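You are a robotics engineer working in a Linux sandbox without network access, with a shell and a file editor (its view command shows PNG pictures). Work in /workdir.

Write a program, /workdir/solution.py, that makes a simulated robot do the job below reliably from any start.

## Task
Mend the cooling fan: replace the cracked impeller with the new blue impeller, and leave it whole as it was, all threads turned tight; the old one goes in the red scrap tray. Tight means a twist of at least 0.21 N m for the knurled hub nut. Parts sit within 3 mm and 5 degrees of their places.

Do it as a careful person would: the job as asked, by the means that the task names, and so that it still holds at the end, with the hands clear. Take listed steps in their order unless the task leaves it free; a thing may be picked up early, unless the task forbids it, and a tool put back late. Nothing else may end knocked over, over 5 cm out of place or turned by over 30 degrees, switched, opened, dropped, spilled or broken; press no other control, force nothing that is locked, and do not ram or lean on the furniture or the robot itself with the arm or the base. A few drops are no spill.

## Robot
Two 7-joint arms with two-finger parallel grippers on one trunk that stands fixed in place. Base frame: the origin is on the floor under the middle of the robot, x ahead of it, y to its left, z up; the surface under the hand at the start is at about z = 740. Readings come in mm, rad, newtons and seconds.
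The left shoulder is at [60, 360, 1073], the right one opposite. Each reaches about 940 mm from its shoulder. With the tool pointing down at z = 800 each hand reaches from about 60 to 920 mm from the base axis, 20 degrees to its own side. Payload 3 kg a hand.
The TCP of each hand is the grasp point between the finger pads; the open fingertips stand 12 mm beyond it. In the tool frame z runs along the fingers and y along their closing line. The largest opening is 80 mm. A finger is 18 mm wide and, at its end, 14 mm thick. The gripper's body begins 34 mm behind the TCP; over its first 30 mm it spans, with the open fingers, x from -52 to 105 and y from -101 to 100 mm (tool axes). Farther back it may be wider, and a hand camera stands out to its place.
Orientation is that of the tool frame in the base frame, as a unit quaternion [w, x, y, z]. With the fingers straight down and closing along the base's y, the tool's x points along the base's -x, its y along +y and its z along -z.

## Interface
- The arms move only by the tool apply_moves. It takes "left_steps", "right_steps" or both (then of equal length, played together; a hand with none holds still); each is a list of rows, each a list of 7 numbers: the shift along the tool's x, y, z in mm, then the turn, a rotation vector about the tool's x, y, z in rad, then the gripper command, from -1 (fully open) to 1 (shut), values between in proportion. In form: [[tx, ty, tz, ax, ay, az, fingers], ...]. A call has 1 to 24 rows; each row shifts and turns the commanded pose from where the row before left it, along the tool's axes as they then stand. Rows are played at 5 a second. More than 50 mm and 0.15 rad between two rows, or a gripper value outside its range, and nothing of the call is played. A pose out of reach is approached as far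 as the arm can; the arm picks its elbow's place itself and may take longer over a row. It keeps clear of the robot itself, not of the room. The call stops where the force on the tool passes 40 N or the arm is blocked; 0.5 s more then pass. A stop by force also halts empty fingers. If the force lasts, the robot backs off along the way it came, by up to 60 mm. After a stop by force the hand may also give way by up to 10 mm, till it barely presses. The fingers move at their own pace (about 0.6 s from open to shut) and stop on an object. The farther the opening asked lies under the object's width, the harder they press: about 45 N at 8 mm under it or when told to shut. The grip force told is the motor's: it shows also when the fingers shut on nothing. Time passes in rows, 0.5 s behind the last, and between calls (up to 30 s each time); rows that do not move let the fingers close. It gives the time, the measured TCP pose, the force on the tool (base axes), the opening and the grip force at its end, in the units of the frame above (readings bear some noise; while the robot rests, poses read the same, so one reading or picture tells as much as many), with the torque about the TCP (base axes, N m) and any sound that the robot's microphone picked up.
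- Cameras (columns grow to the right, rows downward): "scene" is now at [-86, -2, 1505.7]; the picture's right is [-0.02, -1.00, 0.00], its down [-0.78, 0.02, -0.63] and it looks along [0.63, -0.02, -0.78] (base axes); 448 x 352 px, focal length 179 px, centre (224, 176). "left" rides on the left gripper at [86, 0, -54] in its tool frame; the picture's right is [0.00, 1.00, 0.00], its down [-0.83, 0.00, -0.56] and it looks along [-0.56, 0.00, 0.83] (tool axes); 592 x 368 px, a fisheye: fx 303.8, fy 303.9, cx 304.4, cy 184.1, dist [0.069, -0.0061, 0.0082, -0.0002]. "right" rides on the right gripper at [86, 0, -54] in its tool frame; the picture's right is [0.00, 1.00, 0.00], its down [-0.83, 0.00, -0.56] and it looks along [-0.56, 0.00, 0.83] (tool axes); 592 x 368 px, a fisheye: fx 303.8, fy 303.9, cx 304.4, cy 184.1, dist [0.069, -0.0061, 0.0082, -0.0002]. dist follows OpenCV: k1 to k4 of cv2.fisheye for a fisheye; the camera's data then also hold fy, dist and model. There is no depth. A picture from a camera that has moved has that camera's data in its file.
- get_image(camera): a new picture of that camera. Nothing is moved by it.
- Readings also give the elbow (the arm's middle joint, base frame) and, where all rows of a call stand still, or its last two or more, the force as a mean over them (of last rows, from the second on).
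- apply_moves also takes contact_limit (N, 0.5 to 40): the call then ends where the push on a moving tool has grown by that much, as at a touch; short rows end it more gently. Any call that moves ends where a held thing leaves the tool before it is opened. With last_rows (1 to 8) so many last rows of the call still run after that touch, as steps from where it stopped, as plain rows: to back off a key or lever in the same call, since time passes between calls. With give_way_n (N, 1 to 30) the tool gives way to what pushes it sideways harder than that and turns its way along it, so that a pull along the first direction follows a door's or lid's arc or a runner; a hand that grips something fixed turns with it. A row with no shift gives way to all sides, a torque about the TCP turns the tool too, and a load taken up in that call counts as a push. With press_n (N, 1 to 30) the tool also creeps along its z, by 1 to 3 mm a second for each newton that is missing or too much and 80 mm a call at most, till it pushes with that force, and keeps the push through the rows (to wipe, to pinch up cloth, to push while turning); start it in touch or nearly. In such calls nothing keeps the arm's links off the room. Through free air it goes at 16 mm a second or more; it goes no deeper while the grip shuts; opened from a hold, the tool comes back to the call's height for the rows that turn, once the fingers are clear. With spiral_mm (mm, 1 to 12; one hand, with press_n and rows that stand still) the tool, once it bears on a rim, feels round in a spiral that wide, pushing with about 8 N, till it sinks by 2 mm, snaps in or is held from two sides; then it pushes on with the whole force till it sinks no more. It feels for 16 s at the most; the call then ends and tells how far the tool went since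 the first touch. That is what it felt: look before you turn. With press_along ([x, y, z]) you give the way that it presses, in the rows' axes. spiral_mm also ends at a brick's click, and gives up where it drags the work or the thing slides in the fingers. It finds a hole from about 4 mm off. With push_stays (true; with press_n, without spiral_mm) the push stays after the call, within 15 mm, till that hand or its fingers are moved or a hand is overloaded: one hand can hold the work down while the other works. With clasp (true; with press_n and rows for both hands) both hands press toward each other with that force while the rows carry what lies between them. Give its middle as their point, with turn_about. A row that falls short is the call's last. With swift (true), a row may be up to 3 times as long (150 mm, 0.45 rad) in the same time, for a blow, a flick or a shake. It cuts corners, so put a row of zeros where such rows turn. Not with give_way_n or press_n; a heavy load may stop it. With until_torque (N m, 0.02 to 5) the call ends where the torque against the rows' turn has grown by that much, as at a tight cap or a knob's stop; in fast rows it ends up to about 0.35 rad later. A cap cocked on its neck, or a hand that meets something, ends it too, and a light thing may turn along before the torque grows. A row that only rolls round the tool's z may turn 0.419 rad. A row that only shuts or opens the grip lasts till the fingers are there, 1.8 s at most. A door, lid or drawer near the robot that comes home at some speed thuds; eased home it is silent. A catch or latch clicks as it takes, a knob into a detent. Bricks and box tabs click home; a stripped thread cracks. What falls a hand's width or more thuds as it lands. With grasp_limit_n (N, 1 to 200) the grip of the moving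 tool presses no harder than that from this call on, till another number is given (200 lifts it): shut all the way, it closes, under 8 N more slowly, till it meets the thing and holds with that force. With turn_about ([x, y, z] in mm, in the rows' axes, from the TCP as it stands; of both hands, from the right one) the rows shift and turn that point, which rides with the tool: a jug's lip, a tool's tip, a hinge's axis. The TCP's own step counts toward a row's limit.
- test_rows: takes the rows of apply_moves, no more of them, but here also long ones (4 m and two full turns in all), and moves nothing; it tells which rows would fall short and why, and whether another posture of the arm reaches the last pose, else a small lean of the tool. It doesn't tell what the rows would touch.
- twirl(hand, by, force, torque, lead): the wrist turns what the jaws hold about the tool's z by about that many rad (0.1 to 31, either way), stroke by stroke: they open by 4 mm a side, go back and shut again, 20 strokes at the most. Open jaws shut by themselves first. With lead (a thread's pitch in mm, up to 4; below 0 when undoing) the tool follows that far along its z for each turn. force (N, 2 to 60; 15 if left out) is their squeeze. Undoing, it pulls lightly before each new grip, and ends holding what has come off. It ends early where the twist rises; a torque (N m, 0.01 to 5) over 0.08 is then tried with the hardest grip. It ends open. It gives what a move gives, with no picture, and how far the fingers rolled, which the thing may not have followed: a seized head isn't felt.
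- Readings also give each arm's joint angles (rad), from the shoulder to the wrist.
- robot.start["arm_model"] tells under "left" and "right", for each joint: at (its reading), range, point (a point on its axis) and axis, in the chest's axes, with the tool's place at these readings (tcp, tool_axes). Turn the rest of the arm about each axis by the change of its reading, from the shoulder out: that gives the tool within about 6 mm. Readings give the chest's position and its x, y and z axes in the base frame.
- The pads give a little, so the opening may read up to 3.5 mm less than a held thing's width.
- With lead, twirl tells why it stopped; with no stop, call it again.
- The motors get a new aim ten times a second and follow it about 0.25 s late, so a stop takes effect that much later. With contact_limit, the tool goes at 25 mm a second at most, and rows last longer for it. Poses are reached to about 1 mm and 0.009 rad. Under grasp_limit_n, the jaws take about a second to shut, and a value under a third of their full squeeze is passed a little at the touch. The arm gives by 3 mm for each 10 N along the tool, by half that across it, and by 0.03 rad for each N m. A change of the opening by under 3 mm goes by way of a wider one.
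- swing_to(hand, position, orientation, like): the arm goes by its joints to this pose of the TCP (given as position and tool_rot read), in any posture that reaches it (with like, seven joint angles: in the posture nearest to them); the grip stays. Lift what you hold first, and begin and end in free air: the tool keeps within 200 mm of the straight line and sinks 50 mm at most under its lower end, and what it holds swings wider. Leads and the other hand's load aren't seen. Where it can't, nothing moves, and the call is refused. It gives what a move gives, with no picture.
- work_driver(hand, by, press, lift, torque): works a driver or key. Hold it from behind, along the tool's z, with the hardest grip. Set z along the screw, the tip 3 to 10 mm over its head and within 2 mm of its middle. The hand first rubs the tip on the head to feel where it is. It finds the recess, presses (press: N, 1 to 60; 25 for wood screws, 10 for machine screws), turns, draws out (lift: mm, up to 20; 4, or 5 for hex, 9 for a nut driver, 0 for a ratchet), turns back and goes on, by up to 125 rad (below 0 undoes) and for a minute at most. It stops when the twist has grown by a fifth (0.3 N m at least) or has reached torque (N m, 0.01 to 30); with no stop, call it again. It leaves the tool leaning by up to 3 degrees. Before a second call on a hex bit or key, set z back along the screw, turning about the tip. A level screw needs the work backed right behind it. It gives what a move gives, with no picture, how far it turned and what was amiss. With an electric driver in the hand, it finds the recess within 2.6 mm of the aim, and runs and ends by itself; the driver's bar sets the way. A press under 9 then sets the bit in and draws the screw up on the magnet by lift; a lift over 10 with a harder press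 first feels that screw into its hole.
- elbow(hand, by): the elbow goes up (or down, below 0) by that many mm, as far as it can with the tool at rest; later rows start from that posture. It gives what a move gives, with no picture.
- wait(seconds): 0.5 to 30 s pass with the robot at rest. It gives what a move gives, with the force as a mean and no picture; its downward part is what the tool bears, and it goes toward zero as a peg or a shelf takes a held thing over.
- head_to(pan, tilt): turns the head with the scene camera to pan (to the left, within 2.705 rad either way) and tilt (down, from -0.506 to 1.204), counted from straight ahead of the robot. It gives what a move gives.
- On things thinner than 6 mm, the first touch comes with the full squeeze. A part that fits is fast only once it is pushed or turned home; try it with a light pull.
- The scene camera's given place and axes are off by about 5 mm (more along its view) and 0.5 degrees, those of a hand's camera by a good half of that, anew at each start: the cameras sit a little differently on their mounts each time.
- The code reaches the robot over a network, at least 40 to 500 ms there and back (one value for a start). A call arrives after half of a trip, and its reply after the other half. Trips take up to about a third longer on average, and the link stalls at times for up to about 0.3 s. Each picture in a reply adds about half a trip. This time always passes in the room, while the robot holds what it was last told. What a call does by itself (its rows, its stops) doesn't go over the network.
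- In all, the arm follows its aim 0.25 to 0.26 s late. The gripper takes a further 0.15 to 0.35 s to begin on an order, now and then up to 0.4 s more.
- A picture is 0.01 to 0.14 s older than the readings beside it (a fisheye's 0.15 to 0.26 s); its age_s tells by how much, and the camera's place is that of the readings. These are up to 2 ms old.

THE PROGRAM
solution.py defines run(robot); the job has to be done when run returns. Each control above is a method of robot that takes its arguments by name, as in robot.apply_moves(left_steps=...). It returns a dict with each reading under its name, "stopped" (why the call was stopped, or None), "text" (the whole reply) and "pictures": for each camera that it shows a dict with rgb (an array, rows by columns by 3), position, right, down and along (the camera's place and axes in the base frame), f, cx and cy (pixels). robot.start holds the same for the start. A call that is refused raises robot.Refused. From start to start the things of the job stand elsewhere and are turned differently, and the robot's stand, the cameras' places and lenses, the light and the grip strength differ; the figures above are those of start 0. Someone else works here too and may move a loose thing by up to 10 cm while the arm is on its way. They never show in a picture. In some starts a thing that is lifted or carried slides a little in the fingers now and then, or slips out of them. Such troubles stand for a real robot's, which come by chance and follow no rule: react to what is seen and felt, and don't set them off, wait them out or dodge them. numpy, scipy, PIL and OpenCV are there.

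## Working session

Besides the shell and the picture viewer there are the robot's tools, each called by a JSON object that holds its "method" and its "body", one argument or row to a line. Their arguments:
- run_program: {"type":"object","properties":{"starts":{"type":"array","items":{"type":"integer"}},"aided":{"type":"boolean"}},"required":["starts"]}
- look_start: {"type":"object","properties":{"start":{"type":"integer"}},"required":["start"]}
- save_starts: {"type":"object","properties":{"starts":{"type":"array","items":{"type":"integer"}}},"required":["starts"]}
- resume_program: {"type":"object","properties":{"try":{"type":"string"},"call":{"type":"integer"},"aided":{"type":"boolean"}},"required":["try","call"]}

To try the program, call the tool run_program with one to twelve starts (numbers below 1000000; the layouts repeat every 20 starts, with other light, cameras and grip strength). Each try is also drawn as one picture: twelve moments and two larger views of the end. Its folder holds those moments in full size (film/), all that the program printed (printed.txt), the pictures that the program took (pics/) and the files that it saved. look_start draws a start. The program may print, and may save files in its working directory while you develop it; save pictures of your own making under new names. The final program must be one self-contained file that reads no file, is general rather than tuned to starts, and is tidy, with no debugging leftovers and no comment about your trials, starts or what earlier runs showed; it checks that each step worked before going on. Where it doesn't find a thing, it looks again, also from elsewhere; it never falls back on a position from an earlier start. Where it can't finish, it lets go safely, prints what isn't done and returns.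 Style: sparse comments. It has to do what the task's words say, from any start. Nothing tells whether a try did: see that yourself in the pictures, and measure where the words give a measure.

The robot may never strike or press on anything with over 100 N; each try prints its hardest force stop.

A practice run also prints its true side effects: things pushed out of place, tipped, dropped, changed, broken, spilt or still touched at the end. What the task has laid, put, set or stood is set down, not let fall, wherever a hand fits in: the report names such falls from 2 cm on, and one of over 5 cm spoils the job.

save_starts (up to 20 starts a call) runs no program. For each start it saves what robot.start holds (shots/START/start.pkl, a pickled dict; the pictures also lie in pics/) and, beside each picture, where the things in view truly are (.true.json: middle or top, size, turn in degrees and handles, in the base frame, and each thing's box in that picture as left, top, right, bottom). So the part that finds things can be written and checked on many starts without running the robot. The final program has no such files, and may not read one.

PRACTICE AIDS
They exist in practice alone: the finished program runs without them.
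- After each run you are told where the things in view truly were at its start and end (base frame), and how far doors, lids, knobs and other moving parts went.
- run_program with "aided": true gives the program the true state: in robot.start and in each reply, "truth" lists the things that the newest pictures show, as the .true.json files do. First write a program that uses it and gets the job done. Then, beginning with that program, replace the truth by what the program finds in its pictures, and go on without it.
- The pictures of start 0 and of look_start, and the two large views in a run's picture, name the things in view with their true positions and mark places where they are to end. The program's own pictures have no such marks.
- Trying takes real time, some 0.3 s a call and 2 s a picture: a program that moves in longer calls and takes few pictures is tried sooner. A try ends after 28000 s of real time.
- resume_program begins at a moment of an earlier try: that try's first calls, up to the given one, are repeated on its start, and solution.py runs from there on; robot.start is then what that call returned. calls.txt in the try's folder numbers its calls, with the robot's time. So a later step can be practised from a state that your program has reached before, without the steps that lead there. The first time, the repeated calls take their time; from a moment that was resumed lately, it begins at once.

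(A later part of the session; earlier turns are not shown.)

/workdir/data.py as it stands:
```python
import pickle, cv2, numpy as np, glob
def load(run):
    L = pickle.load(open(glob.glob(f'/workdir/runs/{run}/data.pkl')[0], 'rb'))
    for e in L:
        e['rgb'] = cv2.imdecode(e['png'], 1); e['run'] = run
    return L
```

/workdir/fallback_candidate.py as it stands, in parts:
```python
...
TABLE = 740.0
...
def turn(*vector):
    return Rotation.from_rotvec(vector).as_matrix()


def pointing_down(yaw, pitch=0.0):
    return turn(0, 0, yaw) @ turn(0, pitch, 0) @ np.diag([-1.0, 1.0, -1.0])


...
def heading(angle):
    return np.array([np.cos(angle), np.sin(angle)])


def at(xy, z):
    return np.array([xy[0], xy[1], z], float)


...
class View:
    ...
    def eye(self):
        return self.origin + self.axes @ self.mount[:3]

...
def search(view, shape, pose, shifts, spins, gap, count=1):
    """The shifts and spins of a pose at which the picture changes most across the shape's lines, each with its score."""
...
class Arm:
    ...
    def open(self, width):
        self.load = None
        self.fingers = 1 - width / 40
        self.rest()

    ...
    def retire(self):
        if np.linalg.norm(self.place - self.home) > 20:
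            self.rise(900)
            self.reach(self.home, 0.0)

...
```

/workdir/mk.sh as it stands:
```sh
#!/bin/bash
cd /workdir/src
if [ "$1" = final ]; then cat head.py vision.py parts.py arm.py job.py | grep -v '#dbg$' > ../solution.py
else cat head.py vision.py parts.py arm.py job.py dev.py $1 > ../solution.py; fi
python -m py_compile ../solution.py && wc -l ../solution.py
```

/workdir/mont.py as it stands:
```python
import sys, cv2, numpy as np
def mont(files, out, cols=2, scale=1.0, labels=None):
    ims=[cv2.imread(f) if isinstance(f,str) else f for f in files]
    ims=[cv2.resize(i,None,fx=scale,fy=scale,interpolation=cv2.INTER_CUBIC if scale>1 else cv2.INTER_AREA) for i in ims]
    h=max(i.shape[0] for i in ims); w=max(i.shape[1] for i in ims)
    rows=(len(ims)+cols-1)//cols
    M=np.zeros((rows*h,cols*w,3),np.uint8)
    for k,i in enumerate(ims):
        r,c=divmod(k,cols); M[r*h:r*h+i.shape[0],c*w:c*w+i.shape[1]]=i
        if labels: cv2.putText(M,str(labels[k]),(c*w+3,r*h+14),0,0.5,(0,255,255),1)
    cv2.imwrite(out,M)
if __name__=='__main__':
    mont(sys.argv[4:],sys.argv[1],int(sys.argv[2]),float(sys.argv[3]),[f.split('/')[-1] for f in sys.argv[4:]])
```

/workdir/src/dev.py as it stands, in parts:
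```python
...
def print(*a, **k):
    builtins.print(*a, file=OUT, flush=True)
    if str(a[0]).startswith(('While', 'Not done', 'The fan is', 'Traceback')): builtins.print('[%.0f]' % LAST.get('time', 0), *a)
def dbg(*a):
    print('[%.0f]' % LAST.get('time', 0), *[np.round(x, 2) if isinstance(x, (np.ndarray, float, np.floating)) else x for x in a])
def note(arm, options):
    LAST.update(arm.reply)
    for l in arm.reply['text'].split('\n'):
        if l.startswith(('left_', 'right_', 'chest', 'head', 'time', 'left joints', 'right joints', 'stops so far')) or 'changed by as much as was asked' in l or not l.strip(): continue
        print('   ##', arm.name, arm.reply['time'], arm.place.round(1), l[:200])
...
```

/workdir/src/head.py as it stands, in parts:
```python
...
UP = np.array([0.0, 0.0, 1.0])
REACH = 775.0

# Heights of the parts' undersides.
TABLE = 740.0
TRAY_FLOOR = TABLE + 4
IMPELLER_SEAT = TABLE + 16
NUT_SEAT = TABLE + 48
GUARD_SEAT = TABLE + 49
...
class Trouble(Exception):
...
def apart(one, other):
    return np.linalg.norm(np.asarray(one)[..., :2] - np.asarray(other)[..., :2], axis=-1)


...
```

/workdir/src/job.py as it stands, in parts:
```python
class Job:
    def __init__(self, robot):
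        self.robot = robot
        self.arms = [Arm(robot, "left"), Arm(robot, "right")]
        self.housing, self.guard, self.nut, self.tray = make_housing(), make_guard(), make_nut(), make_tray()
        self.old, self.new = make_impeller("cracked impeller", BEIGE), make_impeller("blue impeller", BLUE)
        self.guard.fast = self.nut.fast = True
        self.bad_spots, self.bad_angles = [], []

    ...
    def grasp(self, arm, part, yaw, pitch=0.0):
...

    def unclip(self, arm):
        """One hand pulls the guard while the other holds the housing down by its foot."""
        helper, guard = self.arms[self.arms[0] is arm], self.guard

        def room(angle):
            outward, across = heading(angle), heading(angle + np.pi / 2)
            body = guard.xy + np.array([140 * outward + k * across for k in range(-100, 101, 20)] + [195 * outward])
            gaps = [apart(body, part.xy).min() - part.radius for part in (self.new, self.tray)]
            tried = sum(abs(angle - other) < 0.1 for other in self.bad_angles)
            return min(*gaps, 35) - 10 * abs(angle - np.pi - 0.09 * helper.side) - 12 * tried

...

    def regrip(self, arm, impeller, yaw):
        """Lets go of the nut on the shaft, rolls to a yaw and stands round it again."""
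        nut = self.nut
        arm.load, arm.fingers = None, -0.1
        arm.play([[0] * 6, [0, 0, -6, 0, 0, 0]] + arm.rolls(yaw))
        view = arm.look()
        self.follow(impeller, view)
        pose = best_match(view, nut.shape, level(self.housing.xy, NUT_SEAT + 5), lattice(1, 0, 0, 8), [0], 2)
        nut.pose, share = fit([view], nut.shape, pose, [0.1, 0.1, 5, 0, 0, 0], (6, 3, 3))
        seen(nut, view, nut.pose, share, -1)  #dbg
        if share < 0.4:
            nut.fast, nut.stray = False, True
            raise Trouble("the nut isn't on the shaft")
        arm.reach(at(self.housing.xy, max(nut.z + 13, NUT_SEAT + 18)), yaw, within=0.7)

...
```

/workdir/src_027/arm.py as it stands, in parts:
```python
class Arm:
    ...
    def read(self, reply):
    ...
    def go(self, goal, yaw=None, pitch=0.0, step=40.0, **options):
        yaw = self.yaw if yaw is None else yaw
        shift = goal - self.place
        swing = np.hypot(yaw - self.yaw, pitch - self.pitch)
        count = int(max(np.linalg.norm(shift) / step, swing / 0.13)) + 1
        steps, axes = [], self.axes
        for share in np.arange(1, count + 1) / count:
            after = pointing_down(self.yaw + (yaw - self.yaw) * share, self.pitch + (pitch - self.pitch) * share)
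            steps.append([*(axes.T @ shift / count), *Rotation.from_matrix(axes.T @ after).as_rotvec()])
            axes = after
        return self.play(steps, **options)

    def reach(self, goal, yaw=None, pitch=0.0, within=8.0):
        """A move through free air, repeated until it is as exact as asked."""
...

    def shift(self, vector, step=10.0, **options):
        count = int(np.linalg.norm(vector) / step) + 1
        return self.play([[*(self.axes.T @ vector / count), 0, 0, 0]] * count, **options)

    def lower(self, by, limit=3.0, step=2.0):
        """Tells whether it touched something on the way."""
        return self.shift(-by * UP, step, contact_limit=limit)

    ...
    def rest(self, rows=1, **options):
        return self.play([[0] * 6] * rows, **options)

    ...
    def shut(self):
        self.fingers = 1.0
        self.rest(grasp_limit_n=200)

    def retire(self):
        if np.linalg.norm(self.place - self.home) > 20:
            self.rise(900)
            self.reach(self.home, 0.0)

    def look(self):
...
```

{"method": "resume_program", "body": {
  "try": "028_start20",
  "call": 62,
  "aided": true
}}

```text
start 20: the program ran to its end; ended at 154 s after 73 calls; force stops 0; side effects: fr guard is still touched; picture: runs/031_start20/film.png
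truly, at the start (base frame, mm): fan housing middle [479.0, 3.0, 770.0], turned -108.0 degrees; blue impeller middle [591.0, 336.0, 756.0], turned -85.0 degrees; knurled hub nut middle [479.0, 3.0, 795.0], turned -108.0 degrees; finger guard middle [479.0, 3.0, 808.0], turned -108.0 degrees; cracked impeller middle [479.0, 3.0, 772.0], turned -108.0 degrees; red scrap tray top [592.0, -272.0, 744.0], turned -99.0 degrees; red scrap tray middle [592.0, -272.0, 754.0], turned -99.0 degrees
truly, at the end (base frame, mm): fan housing middle [480.0, 3.0, 770.0], turned -107.0 degrees; blue impeller middle [591.0, 336.0, 756.0], turned -85.0 degrees; knurled hub nut middle [480.0, 3.0, 795.0], turned -107.0 degrees; finger guard middle [480.0, 3.0, 808.0], turned -107.0 degrees; cracked impeller middle [480.0, 3.0, 772.0], turned -107.0 degrees; red scrap tray top [592.0, -272.0, 744.0], turned -99.0 degrees; red scrap tray middle [592.0, -272.0, 754.0], turned -99.0 degrees; leaflet middle [851.0, 11.0, 873.0], turned -80.0 degrees
40.0, 799.0] y-108.0 t0; guard [480.0, 3.0, 808.0] [789.0, 826.0] y-108.0 t0
[6, 6] pre -3.65 -> [480.5   2.6 836.7] [ 0.13  0.35 -8.15]  housing [480.0, 3.0, 780.0] [750.0, 810.0] y-108.0 t0; guard [480.0, 3.0, 818.0] [799.0, 837.0] y-108.0 t0
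   down [480.8   2.5 826.4]  housing [480.0, 3.0, 770.0] [740.0, 799.0] y-108.0 t0; guard [480.0, 3.0, 808.0] [789.0, 826.0] y-108.0 t0
[12] pre -3.29 -> [479.4   2.9 835.3] [-0.15  0.05 -7.92]  housing [479.0, 3.0, 779.0] [749.0, 809.0] y-108.0 t0; guard [479.0, 3.0, 817.0] [798.0, 835.0] y-108.0 t0
   down [479.5   2.1 826.6]  housing [479.0, 2.0, 770.0] [740.0, 799.0] y-108.0 t0; guard [479.0, 2.0, 808.0] [789.0, 826.0] y-108.0 t0
[18] pre -0.4 -> [479.1   2.1 841.3] [-0.08  0.03 -8.25]  housing [478.0, 2.0, 785.0] [755.0, 815.0] y-108.0 t0; guard [478.0, 2.0, 823.0] [804.0, 841.0] y-108.0 t0
   down [479.7   2.6 826.3]  housing [479.0, 3.0, 770.0] [740.0, 799.0] y-108.0 t0; guard [479.0, 3.0, 808.0] [789.0, 826.0] y-108.0 t0
[12] pre -3.56 -> [479.6   3.2 836.8] [ 0.27 -0.05 -8.15]  housing [479.0, 3.0, 780.0] [750.0, 810.0] y-108.0 t0; guard [479.0, 3.0, 818.0] [800.0, 837.0] y-108.0 t0
   down [480.2   2.9 826.6]  housing [480.0, 3.0, 770.0] [740.0, 799.0] y-108.0 t0; guard [480.0, 3.0, 808.0] [789.0, 826.0] y-108.0 t0
[6, 6] pre -0.23 -> [480.4   3.8 836.3] [-0.01 -0.01 -8.05]  housing [480.0, 4.0, 780.0] [749.0, 810.0] y-108.0 t0; guard [480.0, 4.0, 817.0] [798.0, 837.0] y-108.0 t0
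   down [479.6   2.4 826.3]  housing [479.0, 3.0, 770.0] [740.0, 799.0] y-107.0 t0; guard [479.0, 3.0, 808.0] [789.0, 826.0] y-107.0 t0
[4, 4, 4] pre -3.58 -> [480.2   2.2 836.5] [ 0.27 -0.1  -8.1 ]  housing [480.0, 3.0, 780.0] [749.0, 810.0] y-107.0 t0; guard [480.0, 3.0, 818.0] [798.0, 837.0] y-107.0 t0
   down [480.    2.7 827. ]  housing [479.0, 3.0, 770.0] [740.0, 800.0] y-107.0 t0; guard [479.0, 3.0, 808.0] [789.0, 827.0] y-107.0 t0
[12] pre -1.7 -> [480.6   2.4 835.8] [ 0.17 -0.07 -8.07]  housing [480.0, 2.0, 779.0] [749.0, 809.0] y-107.0 t0; guard [480.0, 2.0, 817.0] [798.0, 836.0] y-107.0 t0
   down [480.1   2.7 826.6]  housing [480.0, 3.0, 770.0] [740.0, 799.0] y-107.0 t0; guard [480.0, 3.0, 808.0] [789.0, 826.0] y-107.0 t0
[18] pre -3.28 -> [480.    3.2 842.5] [ 0.08 -0.11 -8.06]  housing [479.0, 3.0, 786.0] [756.0, 816.0] y-107.0 t0; guard [479.0, 3.0, 824.0] [805.0, 843.0] y-107.0 t0
   down [480.4   3.6 826.4]  housing [480.0, 3.0, 770.0] [740.0, 799.0] y-107.0 t0; guard [480.0, 3.0, 808.0] [789.0, 826.0] y-107.0 t0
```

```bash
cd /workdir && cat > src/x3.py <<'E'

def run(robot):
    P = builtins.print
    R, L = Arm(robot, 'right'), Arm(robot, 'left'); R.retire(); L.retire()
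    P(R.reply['right_joint angles'], L.reply['left_joint angles'])
    def rows_for(arm, way):
        rows, place, yaw, pitch, axes = [], arm.place, arm.yaw, arm.pitch, arm.axes
        for goal, y, p, n in way:
            for s in np.arange(1, n + 1) / n:
                after = pointing_down(yaw + (y - yaw) * s, pitch + (p - pitch) * s)
                rows.append([float(v) for v in (*(axes.T @ (goal - place) / n), *Rotation.from_matrix(axes.T @ after).as_rotvec(), 1)]); axes = after
            place, yaw, pitch = goal, y, p
        return rows
    first = True
    for fan in ((470, 0), (500, 31), (500, -60), (540, 53), (560, -50), (612, -16), (660, 49), (750, 100), (750, -100)):
        fan = np.array(fan, float); line = []
        for a in range(155, 270, 10):
            angle = np.radians(a); pitch = np.radians(48)
            way = [(at(fan + out * heading(angle), TABLE + up), angle, p, n) for out, up, p, n in ((200, 160, 0.3, 12), (150, 80, pitch, 4), (104, 18, pitch, 4), (92, 14, pitch, 1))]
            t = robot.test_rows(right_steps=rows_for(R, way))
            if first or (a == 175 and fan[0] == 470): P({k: str(v)[:500] for k, v in t.items()}); first = False
            txt = t['text']
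            import re
            m = re.search(r'row (\d+)', txt)
            line.append('%s%s' % (m.group(1), 'B' if 'body' in txt else 'J' if 'joint' in txt else 'S' if 'stretch' in txt else 'O' if 'other arm' in txt else '?') if m else 'ok')
        P(fan, ' '.join('%4s' % x for x in line))
E
./mk.sh x3.py
```

```text
1046 ../solution.py
```

{"method": "run_program", "body": {
  "starts": [0],
  "aided": true
}}

```text
start 0: the program ran to its end; ended at 28 s after 110 calls; force stops 0; side effects: none; picture: runs/032_start0/film.png
truly, at the start (base frame, mm): fan housing middle [479.0, 3.0, 770.0], turned -108.0 degrees; blue impeller middle [591.0, 336.0, 756.0], turned -85.0 degrees; knurled hub nut middle [479.0, 3.0, 795.0], turned -108.0 degrees; finger guard middle [479.0, 3.0, 808.0], turned -108.0 degrees; cracked impeller middle [479.0, 3.0, 772.0], turned -108.0 degrees; red scrap tray top [592.0, -272.0, 744.0], turned -99.0 degrees; red scrap tray middle [592.0, -272.0, 754.0], turned -99.0 degrees; leaflet middle [851.0, 12.0, 873.0], turned -80.0 degrees
truly, at the end (base frame, mm): fan housing middle [479.0, 3.0, 770.0], turned -108.0 degrees; blue impeller middle [591.0, 336.0, 756.0], turned -85.0 degrees; knurled hub nut middle [479.0, 3.0, 795.0], turned -108.0 degrees; finger guard middle [479.0, 3.0, 808.0], turned -108.0 degrees; cracked impeller middle [479.0, 3.0, 772.0], turned -108.0 degrees; red scrap tray top [592.0, -272.0, 744.0], turned -99.0 degrees; red scrap tray middle [592.0, -272.0, 754.0], turned -99.0 degrees
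[-0.089, -0.262, -0.164, 2.677, -0.061, 0.721, -0.206] [-0.101, -0.257, -0.157, 2.677, -0.056, 0.719, -0.211]
{'stopped': 'None', 'text': 'every row is in reach', 'every row is in reach': '', 'truth': "[{'name': 'fan housing', 'centre': [479.0, 3.0, 770.0], 'size': [172.0, 172.0, 59.0], 'yaw': -108.0, 'tilt': 0, 'foot_top_z': [740.0, 799.0]}, {'name': 'blue impeller', 'centre': [591.0, 336.0, 756.0], 'size': [137.0, 137.0, 32.0], 'yaw': -85.0, 'tilt': 0, 'foot_top_z': [740.0, 772.0]}, {'name': 'knurled hub nut', 'centre': [479.0, 3.0, 795.0], 'size': [28.0, 28.0, 14.0], 'yaw': -108.0, 'tilt': 0, 'foot_top_z': [788.0, 802.0]}, {'name': 'finger guard', 'centre': [479.0, 3.0, 808.0], 'size': [181", 'pictures': '{}'}
{'stopped': 'None', 'text': 'every row is in reach', 'every row is in reach': '', 'truth': "[{'name': 'fan housing', 'centre': [479.0, 3.0, 770.0], 'size': [172.0, 172.0, 59.0], 'yaw': -108.0, 'tilt': 0, 'foot_top_z': [740.0, 799.0]}, {'name': 'blue impeller', 'centre': [591.0, 336.0, 756.0], 'size': [137.0, 137.0, 32.0], 'yaw': -85.0, 'tilt': 0, 'foot_top_z': [740.0, 772.0]}, {'name': 'knurled hub nut', 'centre': [479.0, 3.0, 795.0], 'size': [28.0, 28.0, 14.0], 'yaw': -108.0, 'tilt': 0, 'foot_top_z': [788.0, 802.0]}, {'name': 'finger guard', 'centre': [479.0, 3.0, 808.0], 'size': [181", 'pictures': '{}'}
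[470.   0.]   ok   ok   ok   ok   ok   ok  15J  13?  14J  16J   ok  16J
[500.  31.]   ok   ok   ok   ok   ok   ok   ok   ok   ok   ok   ok   ok
[500. -60.]   ok   ok   ok   ok   ok   ok  13?  14J  14B   ok   ok  13J
[540.  53.]   ok   ok   ok   ok   ok   ok   ok   ok   ok   ok   ok   ok
[560. -50.]   ok   ok   ok   ok   ok   ok   ok   ok   ok   ok   ok  13J
[612. -16.]   ok   ok   ok   ok   ok   ok   ok   ok   ok   ok   ok  13J
[660.  49.]   ok   ok   ok   ok   ok   ok   ok   ok   ok   ok   ok  14J
[750. 100.]   ok   ok   ok   ok   ok   ok   ok   ok   ok   ok  16J  12J
[ 750. -100.]   ok   ok   ok   ok   ok   ok   ok   ok   ok  16J  12J  12J
```

```bash
cd /workdir && cat > v/ik.py <<'E'
import sys; sys.path.insert(0,'/workdir')
from lib import *
S=pickle.load(open('/workdir/shots/0/start.pkl','rb'))
def model(side): return {k:np.array(v) for k,v in S['arm_model'][side].items()}
CH=np.array([0,0,1072.9])
def fk(m,q):
    R=np.eye(3); t=np.zeros(3); pts=[]
    for a,p,d in zip(m['axis'],m['point'],q-m['at']):
        pts.append(R@p+t+CH); Q=turn(*(a*d)); t=t+R@(p-Q@p); R=R@Q
    return R@m['tcp']+t+CH, R@m['tool_axes'].T, np.array(pts)
def ik(m,pos,A,q0,reg=0.0):
    def res(q):
        p,R,_=fk(m,q); return np.r_[(p-pos)/100,Rotation.from_matrix(R@A.T).as_rotvec(),reg*((q-m['range'].mean(1))/np.ptp(m['range'],axis=1)*2)**3]
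    r=least_squares(res,np.clip(q0,m['range'][:,0]+1e-3,m['range'][:,1]-1e-3),bounds=m['range'].T,max_nfev=60); return r.x,np.linalg.norm(r.fun[:6])
if __name__=='__main__':
    m=model('right'); print(model('left')['range'][6]); rng=np.random.default_rng(0)
    for fan in ((479,3),(540,53),(620,0),(750,-100)):
      for a in (165,185,205,225,245):
        ang=np.radians(a); pos=at(np.array(fan)+94*heading(ang),757); A=pointing_down(ang,np.radians(48)); sols=[]
        for i in range(14):
            q,e=ik(m,pos,A,rng.uniform(*m['range'].T)*0.7,0.02)
            if e<0.01:
                el=fk(m,q)[2][3]
                if abs(q[2])<2.4 and el[2]>950 and not any(np.linalg.norm(el-s[1])<60 and abs(q[4]-s[0][4])<1 for s in sols): sols.append((q,el))
        for q,el in sols[:3]: print(fan,a,q,'elbow',el.round(),'margin %.2f'%np.min([q-m['range'][:,0],m['range'][:,1]-q]))
E
python v/ik.py
```

```text
[-3.65  2.08]
(479, 3) 165 [ 1.86  1.18 -0.71  1.76  2.79 -0.51  2.07] elbow [  21.  -42. 1135.] margin 0.01
(479, 3) 165 [ 1.03  0.57  0.01  2.25 -1.55  0.81 -0.43] elbow [ 183. -154. 1294.] margin 0.78
(479, 3) 165 [-1.13 -0.93  2.21  2.34 -0.76  0.2  -0.81] elbow [   0.  -77. 1224.] margin 0.66
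(479, 3) 185 [ 1.5   0.58 -0.52  2.36 -2.04  0.47 -0.12] elbow [ 119. -130. 1297.] margin 0.67
(479, 3) 185 [-0.99 -1.21  2.24  2.12  2.85 -0.05  1.92] elbow [ -59.  -63. 1136.] margin 0.01
(479, 3) 185 [-0.97 -1.2   2.14  2.58 -0.17 -0.38 -1.42] elbow [ -59.  -65. 1146.] margin 0.19
(479, 3) 205 [ 0.29  0.51  0.47  2.51 -2.63  0.77 -0.37] elbow [ 259. -262. 1313.] margin 0.23
(479, 3) 205 [ 2.35  1.35 -0.99  2.41  2.86  0.45  1.83] elbow [-116.  -86. 1099.] margin 0.00
(479, 3) 205 [ 0.74  0.46  0.08  2.49 -2.65  0.67 -0.17] elbow [ 214. -212. 1320.] margin 0.21
(479, 3) 245 [0.14 0.51 0.37 2.43 2.44 0.55 0.01] elbow [ 276. -300. 1310.] margin 0.42
(479, 3) 245 [ 0.59  0.47 -0.03  2.46  2.41  0.68  0.21] elbow [ 242. -243. 1317.] margin 0.45
(479, 3) 245 [ 2.14 -1.46 -2.17  2.35 -2.62  0.33 -2.3 ] elbow [ 289. -592. 1060.] margin 0.24
(540, 53) 165 [ 0.92  0.69  0.07  2.02 -1.51  0.82 -0.59] elbow [ 215. -146. 1264.] margin 1.01
(540, 53) 165 [ 1.27  0.72 -0.31  2.03 -1.32  0.63 -0.62] elbow [ 162. -112. 1260.] margin 1.01
(540, 53) 165 [-1.25 -1.04  2.24  2.13 -0.44  0.22 -1.14] elbow [  29.  -56. 1189.] margin 0.62
(540, 53) 185 [-1.23 -1.22  2.29  1.86  2.75 -0.14  1.88] elbow [  12.  -42. 1130.] margin 0.11
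(540, 53) 185 [ 1.15  0.63 -0.26  2.16 -1.97  0.51 -0.37] elbow [ 182. -140. 1281.] margin 0.88
(540, 53) 185 [-0.94 -1.48  2.18  2.09  1.92  0.17 -3.26] elbow [ -73.  -62. 1054.] margin 0.25
(540, 53) 205 [ 0.17  0.67  0.56  2.28 -2.57  0.71 -0.59] elbow [ 299. -275. 1278.] margin 0.29
(540, 53) 205 [ 2.03  1.21 -0.97  2.16  2.86  0.34  1.55] elbow [ -18.  -50. 1141.] margin 0.00
(540, 53) 225 [-1.32 -1.    2.21  2.31  2.78  0.73  1.07] elbow [  52.  -61. 1204.] margin 0.09
(540, 53) 225 [ 2.44 -1.35 -2.09  2.29 -2.8   0.66 -1.6 ] elbow [ 349. -509. 1103.] margin 0.07
(540, 53) 225 [ 1.59  0.8  -0.77  2.29  2.81  0.64  0.8 ] elbow [ 111.  -91. 1251.] margin 0.05
(540, 53) 245 [ 0.66  0.58 -0.07  2.22  2.34  0.59  0.36] elbow [ 255. -215. 1291.] margin 0.52
(540, 53) 245 [-0.74  1.41  0.99  2.1  -2.54  0.24 -2.19] elbow [ 343. -524. 1080.] margin 0.32
(540, 53) 245 [-1.57 -0.92  2.23  2.31  2.44  1.02  0.85] elbow [ 124.  -78. 1224.] margin 0.42
(620, 0) 165 [ 0.93  0.71 -0.14  1.99 -1.58  0.63 -0.61] elbow [ 230. -152. 1259.] margin 1.02
(620, 0) 165 [ 0.58  0.72  0.23  2.   -1.72  0.83 -0.63] elbow [ 274. -196. 1258.] margin 1.01
(620, 0) 165 [ 1.39  0.84 -0.65  2.01 -1.27  0.33 -0.68] elbow [ 159.  -94. 1234.] margin 0.88
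(620, 0) 185 [ 1.76  1.23 -0.89  1.88  2.75  0.01  1.77] elbow [  65.  -38. 1128.] margin 0.11
(620, 0) 185 [-1.07 -1.62  2.09  2.05  2.21  0.33 -3.56] elbow [ -27.  -50. 1018.] margin 0.09
(620, 0) 185 [-1.43 -1.2   2.19  2.3  -0.15 -0.44 -1.7 ] elbow [  82.  -42. 1142.] margin 0.13
(620, 0) 205 [ 1.72  1.1  -0.93  2.12  2.85  0.45  1.28] elbow [  80.  -49. 1172.] margin 0.01
(620, 0) 205 [-0.26  0.85  0.76  2.19 -2.69  0.66 -0.86] elbow [ 342. -375. 1237.] margin 0.17
(620, 0) 225 [ 1.14  0.72 -0.56  2.18  2.61  0.63  0.66] elbow [ 210. -141. 1264.] margin 0.25
(620, 0) 225 [-0.75  1.33  1.01  2.11 -2.73  0.43 -1.72] elbow [ 340. -525. 1107.] margin 0.13
(620, 0) 225 [-1.61 -0.98  2.24  2.23  2.62  0.81  1.01] elbow [ 136.  -72. 1206.] margin 0.24
(620, 0) 245 [0.07 0.7  0.37 2.06 2.02 0.4  0.35] elbow [ 319. -312. 1265.] margin 0.84
(620, 0) 245 [-1.79 -1.    2.21  2.17  2.3   1.12  0.87] elbow [ 189.  -89. 1202.] margin 0.56
(620, 0) 245 [ 0.71  0.67 -0.29  2.11  2.1   0.71  0.58] elbow [ 272. -210. 1271.] margin 0.76
(750, -100) 165 [ 1.18  1.25 -0.64  1.39  2.54 -0.36  1.84] elbow [ 229.  -83. 1109.] margin 0.22
(750, -100) 165 [ 0.05  0.86  0.5   1.87 -2.01  0.83 -0.82] elbow [ 345. -306. 1223.] margin 0.85
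(750, -100) 165 [ 0.85  0.85 -0.41  1.82 -1.67  0.33 -0.64] elbow [ 274. -166. 1226.] margin 0.88
(750, -100) 185 [ 0.41  0.76 -0.02  1.86 -2.47  0.36 -0.42] elbow [ 314. -250. 1246.] margin 0.39
(750, -100) 185 [ 1.09  1.08 -0.68  2.1   0.   -0.56 -2.31] elbow [ 248. -110. 1166.] margin 0.02
(750, -100) 185 [-0.    0.8   0.4   1.92 -2.43  0.53 -0.73] elbow [ 340. -329. 1238.] margin 0.43
(750, -100) 205 [-1.85 -1.11  2.25  1.96  2.62  0.6   1.24] elbow [ 206.  -83. 1166.] margin 0.24
(750, -100) 205 [-0.67  1.2   0.93  1.91 -2.67  0.45 -1.43] elbow [ 347. -501. 1141.] margin 0.19
(750, -100) 205 [ 1.08  0.94 -0.68  1.92  2.65  0.49  0.97] elbow [ 245. -127. 1208.] margin 0.21
(750, -100) 225 [-0.75  1.36  0.91  1.74 -2.28  0.08 -2.24] elbow [ 338. -530. 1088.] margin 0.36
(750, -100) 225 [ 2.75 -1.02 -2.4   1.7   2.4   0.02 -0.17] elbow [ 360. -422. 1187.] margin 0.11
(750, -100) 225 [ 0.48  0.77 -0.2   1.89  2.19  0.54  0.67] elbow [ 315. -247. 1243.] margin 0.67
(750, -100) 245 [ 2.56 -1.12 -2.28  1.88  0.58  0.11  1.23] elbow [ 351. -477. 1163.] margin 0.30
(750, -100) 245 [ 0.42  0.84 -0.28  1.78  1.74  0.81  0.79] elbow [ 333. -263. 1224.] margin 0.88
(750, -100) 245 [-0.04  0.84  0.26  1.78  1.46  0.51  0.78] elbow [ 349. -351. 1224.] margin 0.89
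```

```bash
cd /workdir && python - <<'E'
p='src/head.py'; s=open(p).read()
s=s.replace('''REACH = 775.0
''','''REACH = 775.0

# Joint angles that choose a posture with the elbow up: the hand pointing down, and slanting forward with its camera on top.
UPRIGHT = [-0.1, -0.25, -0.15, 2.65, 0.0, 0.7, -0.2]
SLANTED = [0.9, 0.6, 0.0, 2.1, -1.8, 0.7, -0.5]
''')
open(p,'w').write(s)
p='src/arm.py'; s=open(p).read()
s=s.replace('''        swing = np.hypot(yaw - self.yaw, pitch - self.pitch)
''','''        askew = Rotation.from_matrix(pointing_down(self.yaw, self.pitch).T @ self.axes).as_rotvec()
        swing = np.hypot(yaw - self.yaw, pitch - self.pitch) + np.linalg.norm(askew)
''')
s=s.replace('''self.pitch + (pitch - self.pitch) * share)
''','''self.pitch + (pitch - self.pitch) * share)
            after = after @ turn(*askew * (1 - share))
''')
s=s.replace('''            self.reach(self.home, 0.0)
''','''            self.swing(self.home, 0.0, 0.0, UPRIGHT)
''')
s=s.replace('''    def shift(self, vector''','''    def swing(self, goal, yaw, pitch, posture):
        x, y, z, w = Rotation.from_matrix(pointing_down(yaw, pitch)).as_quat().tolist()
        self.read(self.robot.swing_to(hand=self.name, position=goal.tolist(), orientation=[w, x, y, z], like=posture))
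        note(self, {})  #dbg

    def shift(self, vector''')
open(p,'w').write(s)
p='src/job.py'; s=open(p).read()
a=s.index('    def unclip(self'); b=s.index('    def regrip(self')
s=s[:a]+'''    def free_side(self, helper):
        """The direction, from the fan, in which the helping hand has room."""
        def merit(angle):
            body = [self.guard.xy + out * heading(angle) + aside * heading(angle + np.pi / 2)
                    for out in (130, 180) for aside in range(-100, 101, 20)]
            gaps = [apart(body, part.xy).min() - part.radius for part in (self.new, self.tray)]
            tried = sum(abs(angle - other) < 0.1 for other in self.tried_sides)
            return min(*gaps, 35) - 10 * abs(angle - np.pi - 0.15 * helper.side) - 12 * tried

        self.tried_sides.append(max(np.pi + helper.side * np.radians(np.arange(-15, 31, 5)), key=merit))
        dbg("holder at", helper.name, np.degrees(self.tried_sides[-1]), merit(self.tried_sides[-1]) + 12)  #dbg
        return self.tried_sides[-1]

    def unclip(self, arm):
        """One hand pulls the guard while the other holds the housing down by its foot."""
        helper, guard = self.arms[self.arms[0] is arm], self.guard
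        angle, pitch = self.free_side(helper), np.radians(48)
        self.grasp(arm, guard, angle - np.pi * (1 + arm.side))
        fan = self.housing.pose[:2] = guard.xy

        def beside(out, up):
            return at(fan + out * heading(angle), TABLE + up)

        helper.shut()
        helper.swing(beside(190, 170), angle, pitch, SLANTED)
        dbg("  staged", helper.reply[helper.name + "_joint angles"], helper.reply[helper.name + "_elbow"])  #dbg
        try:
            helper.reach(beside(135, 55), None, pitch)
            helper.go(beside(104, 20), None, pitch, contact_limit=4)
            helper.go(beside(100, 18), None, pitch, contact_limit=4)
            touched = helper.go(beside(84, 18), None, pitch, 2, contact_limit=3)
            dbg("  holder", touched, apart(helper.place, fan), helper.place[2], helper.reply[helper.name + "_joint angles"])  #dbg
            if not touched or apart(helper.place, fan) > 98:
                raise Trouble("the housing's foot is out of reach")
            for _ in range(6):
                helper.shift(-1.2 * UP)
                dbg("  press", apart(helper.place, fan), helper.place[2], helper.force)  #dbg
                if helper.force[2] > 8:
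                    break
            arm.rest()
            for _ in range(10):
                arm.shift(1.5 * UP)
                dbg("  unclip", arm.place[2], arm.force, arm.width, arm.reply[helper.name + "_wrist_force"])  #dbg
                if "pop" in arm.heard or guard.z > GUARD_SEAT + 5 and arm.force[2] > -4:
                    guard.fast = False
                    return
            arm.lower(guard.z - GUARD_SEAT + 3)
            raise Trouble("the guard doesn't come off")
        finally:
            helper.rest()
            helper.go(beside(135, 55), None, pitch)
            helper.go(beside(190, 170), None, pitch)
            helper.retire()

'''+s[b:]
s=s.replace("self.bad_spots, self.bad_angles = [], []","self.bad_spots, self.tried_sides = [], []")
open(p,'w').write(s)
E
cat > src/x3.py <<'E'

_phase = phase
class Stop(BaseException): pass
def phase(job, name):
    _phase(job, name)
    if name == 'undo the hub nut': raise Stop
_run3 = run
def run(robot):
    try: _run3(robot)
    except Stop: pass
E
./mk.sh x3.py; cat > v/q4.py <<'E'
import sys; sys.path.insert(0,'/workdir/v')
from ik import *
m=model('right'); qh=np.array([-0.089,-0.262,-0.164,2.677,-0.061,0.721,-0.206])
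for fan,a in (((479,3),170),((750,-100),170),((612,16),150),((620,-60),195)):
    ang=np.radians(a); q,e=ik(m,at(np.array(fan)+190*heading(ang),910),pointing_down(ang,np.radians(48)),np.array([0.9,0.6,0,2.1,-1.8,0.7,-0.5]))
    print(fan,a,q,round(e,3),[tuple(int(v) for v in fk(m,qh+(q-qh)*s)[0]) for s in (0.2,0.4,0.6,0.8,1)])
E
python v/q4.py
```

```text
1051 ../solution.py
(479, 3) 170 [ 1.07  0.07  0.2   2.52 -1.24  0.91 -0.72] 0.0 [(464, -359, 944), (457, -259, 932), (429, -157, 923), (376, -57, 915), (291, 35, 909)]
(750, -100) 170 [ 0.67  0.26 -0.1   2.26 -1.67  0.52 -0.88] 0.0 [(496, -417, 955), (539, -355, 950), (570, -272, 942), (580, -173, 929), (562, -67, 910)]
(612, 16) 150 [ 1.    0.46  0.08  1.94 -1.04  1.1  -0.86] 0.0 [(498, -373, 953), (529, -270, 945), (535, -150, 935), (510, -20, 923), (447, 110, 910)]
(620, -60) 195 [ 0.72 -0.03 -0.15  2.63 -2.42  0.35 -0.49] 0.0 [(480, -419, 955), (506, -354, 953), (512, -268, 947), (487, -180, 932), (436, -109, 910)]
```

{"method": "run_program", "body": {
  "starts": [20,13,14,7,8,19],
  "aided": true
}}

```text
start 20: the program ran to its end; ended at 171 s after 121 calls; force stops 0; side effects: none; picture: runs/033_start20/film.png
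truly, at the start (base frame, mm): fan housing middle [479.0, 3.0, 770.0], turned -108.0 degrees; blue impeller middle [591.0, 336.0, 756.0], turned -85.0 degrees; knurled hub nut middle [479.0, 3.0, 795.0], turned -108.0 degrees; finger guard middle [479.0, 3.0, 808.0], turned -108.0 degrees; cracked impeller middle [479.0, 3.0, 772.0], turned -108.0 degrees; red scrap tray top [592.0, -272.0, 744.0], turned -99.0 degrees; red scrap tray middle [592.0, -272.0, 754.0], turned -99.0 degrees
truly, at the end (base frame, mm): fan housing middle [482.0, 5.0, 770.0], turned -108.0 degrees; blue impeller middle [591.0, 336.0, 756.0], turned -85.0 degrees; knurled hub nut middle [482.0, 5.0, 795.0], turned -108.0 degrees; finger guard middle [360.0, 196.0, 758.0], turned -88.0 degrees; cracked impeller middle [482.0, 4.0, 772.0], turned -108.0 degrees; red scrap tray top [592.0, -272.0, 744.0], turned -99.0 degrees; red scrap tray middle [592.0, -272.0, 754.0], turned -99.0 degrees
[95] While trying to take the guard off: the right hand can't get to [346.  27. 795.]

start 13: the program ran to its end; ended at 271 s after 167 calls; force stops 0; side effects: none; picture: runs/033_start13/film.png
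truly, at the start (base frame, mm): fan housing middle [612.0, -16.0, 770.0], turned -73.0 degrees; blue impeller middle [400.0, 93.0, 756.0], turned -13.0 degrees; knurled hub nut middle [612.0, -16.0, 795.0], turned -73.0 degrees; finger guard middle [612.0, -16.0, 808.0], turned -73.0 degrees; cracked impeller middle [612.0, -16.0, 772.0], turned -73.0 degrees; red scrap tray top [605.0, -283.0, 744.0], turned -65.0 degrees; red scrap tray middle [605.0, -283.0, 754.0], turned -65.0 degrees; leaflet middle [864.0, 5.0, 873.0], turned -93.0 degrees
truly, at the end (base frame, mm): fan housing middle [613.0, -17.0, 770.0], turned -73.0 degrees; blue impeller middle [399.0, 98.0, 756.0], turned -10.0 degrees; knurled hub nut middle [613.0, -17.0, 795.0], turned -73.0 degrees; finger guard middle [415.0, -125.0, 758.0], turned -74.0 degrees; cracked impeller middle [613.0, -17.0, 772.0], turned -73.0 degrees; red scrap tray middle [605.0, -283.0, 754.0], turned -65.0 degrees
[86] While trying to take the guard off: it found no way there; nothing moved
[123] While trying to take the guard off: it found no way there; nothing moved
[160] While trying to take the guard off: it found no way there; nothing moved
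[196] While trying to take the guard off: it found no way there; nothing moved

start 14: the program ran to its end; ended at 237 s after 158 calls; force stops 0; side effects: none; picture: runs/033_start14/film.png
truly, at the start (base frame, mm): fan housing middle [747.0, -117.0, 770.0], turned -74.0 degrees; blue impeller middle [763.0, 113.0, 756.0], turned -180.0 degrees; knurled hub nut middle [747.0, -117.0, 795.0], turned -74.0 degrees; finger guard middle [747.0, -117.0, 808.0], turned -74.0 degrees; cracked impeller middle [748.0, -117.0, 772.0], turned -74.0 degrees; red scrap tray top [610.0, -348.0, 744.0], turned -86.0 degrees; red scrap tray middle [610.0, -348.0, 754.0], turned -86.0 degrees
truly, at the end (base frame, mm): fan housing middle [749.0, -117.0, 770.0], turned -74.0 degrees; blue impeller middle [763.0, 113.0, 756.0], turned -180.0 degrees; knurled hub nut middle [749.0, -117.0, 795.0], turned -74.0 degrees; finger guard middle [749.0, -117.0, 808.0], turned -74.0 degrees; cracked impeller middle [749.0, -117.0, 772.0], turned -74.0 degrees; red scrap tray top [610.0, -348.0, 744.0], turned -86.0 degrees; red scrap tray middle [610.0, -348.0, 754.0], turned -86.0 degrees
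[53] While trying to take the guard off: it found no way there; nothing moved
[87] While trying to take the guard off: it found no way there; nothing moved
[121] While trying to take the guard off: it found no way there; nothing moved
[155] While trying to take the guard off: it found no way there; nothing moved
[189] While trying to take the guard off: it found no way there; nothing moved
[225] While trying to take the guard off: it found no way there; nothing moved
[225] Not done: take the guard off, undo the hub nut, put the cracked impeller in the tray, put the blue impeller on the shaft, screw the hub nut tight, clip the guard on

start 7: the program ran to its end; ended at 293 s after 205 calls; force stops 0; side effects: none; picture: runs/033_start7/film.png
truly, at the start (base frame, mm): fan housing middle [617.0, -36.0, 770.0], turned -91.0 degrees; blue impeller middle [479.0, 182.0, 756.0], turned -78.0 degrees; knurled hub nut middle [617.0, -36.0, 795.0], turned -91.0 degrees; finger guard middle [617.0, -36.0, 808.0], turned -91.0 degrees; cracked impeller middle [617.0, -36.0, 772.0], turned -91.0 degrees; red scrap tray top [504.0, -273.0, 744.0], turned -99.0 degrees; red scrap tray middle [504.0, -273.0, 754.0], turned -99.0 degrees; leaflet middle [873.0, -66.0, 873.0], turned -84.0 degrees
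truly, at the end (base frame, mm): fan housing middle [619.0, -35.0, 770.0], turned -90.0 degrees; blue impeller middle [479.0, 182.0, 756.0], turned -78.0 degrees; knurled hub nut middle [619.0, -35.0, 795.0], turned -90.0 degrees; finger guard middle [389.0, -50.0, 758.0], turned -90.0 degrees; cracked impeller middle [619.0, -35.0, 772.0], turned -90.0 degrees; red scrap tray top [504.0, -273.0, 744.0], turned -99.0 degrees; red scrap tray middle [504.0, -273.0, 754.0], turned -99.0 degrees
[91] While trying to take the guard off: the left hand can't get to [483. -24. 795.]
[142] While trying to take the guard off: the left hand can't get to [482. -24. 795.]
[175] While trying to take the guard off: it found no way there; nothing moved
[220] While trying to take the guard off: the left hand can't get to [483. -23. 795.]

start 8: the program ran to its end; ended at 255 s after 173 calls; force stops 0; side effects: none; picture: runs/033_start8/film.png
truly, at the start (base frame, mm): fan housing middle [499.0, 31.0, 770.0], turned -56.0 degrees; blue impeller middle [561.0, 265.0, 756.0], turned 178.0 degrees; knurled hub nut middle [499.0, 31.0, 795.0], turned -56.0 degrees; finger guard middle [499.0, 31.0, 808.0], turned -56.0 degrees; cracked impeller middle [499.0, 31.0, 772.0], turned -56.0 degrees; red scrap tray top [556.0, -217.0, 744.0], turned -102.0 degrees; red scrap tray middle [556.0, -217.0, 754.0], turned -102.0 degrees; leaflet middle [824.0, 77.0, 873.0], turned -88.0 degrees
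truly, at the end (base frame, mm): fan housing middle [500.0, 32.0, 770.0], turned -56.0 degrees; blue impeller middle [561.0, 265.0, 756.0], turned 178.0 degrees; knurled hub nut middle [500.0, 32.0, 795.0], turned -56.0 degrees; finger guard middle [400.0, 404.0, 758.0], turned -10.0 degrees; cracked impeller middle [500.0, 32.0, 772.0], turned -56.0 degrees; red scrap tray top [556.0, -217.0, 744.0], turned -102.0 degrees; red scrap tray middle [556.0, -217.0, 754.0], turned -102.0 degrees
[84] While trying to take the guard off: it found no way there; nothing moved
[134] While trying to take the guard off: the right hand can't get to [364.  32. 795.]
[170] While trying to take the guard off: it found no way there; nothing moved
[225] While trying to take the guard off: it found no way there; nothing moved

start 19: the program ran to its end; ended at 193 s after 133 calls; force stops 0; side effects: none; picture: runs/033_start19/film.png
truly, at the start (base frame, mm): fan housing middle [758.0, 94.0, 770.0], turned -72.0 degrees; blue impeller middle [685.0, 325.0, 756.0], turned 145.0 degrees; knurled hub nut middle [758.0, 94.0, 795.0], turned -72.0 degrees; finger guard middle [758.0, 94.0, 808.0], turned -72.0 degrees; cracked impeller middle [758.0, 94.0, 772.0], turned -72.0 degrees; red scrap tray top [732.0, -189.0, 744.0], turned -67.0 degrees; red scrap tray middle [732.0, -189.0, 754.0], turned -67.0 degrees
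truly, at the end (base frame, mm): fan housing middle [758.0, 93.0, 770.0], turned -72.0 degrees; blue impeller middle [685.0, 325.0, 756.0], turned 145.0 degrees; knurled hub nut middle [758.0, 93.0, 795.0], turned -72.0 degrees; finger guard middle [544.0, 171.0, 758.0], turned -25.0 degrees; cracked impeller middle [758.0, 93.0, 772.0], turned -72.0 degrees; red scrap tray top [732.0, -189.0, 744.0], turned -67.0 degrees; red scrap tray middle [732.0, -189.0, 754.0], turned -67.0 degrees
[53] While trying to take the guard off: it found no way there; nothing moved
[88] While trying to take the guard off: it found no way there; nothing moved
[122] While trying to take the guard off: it found no way there; nothing moved
```

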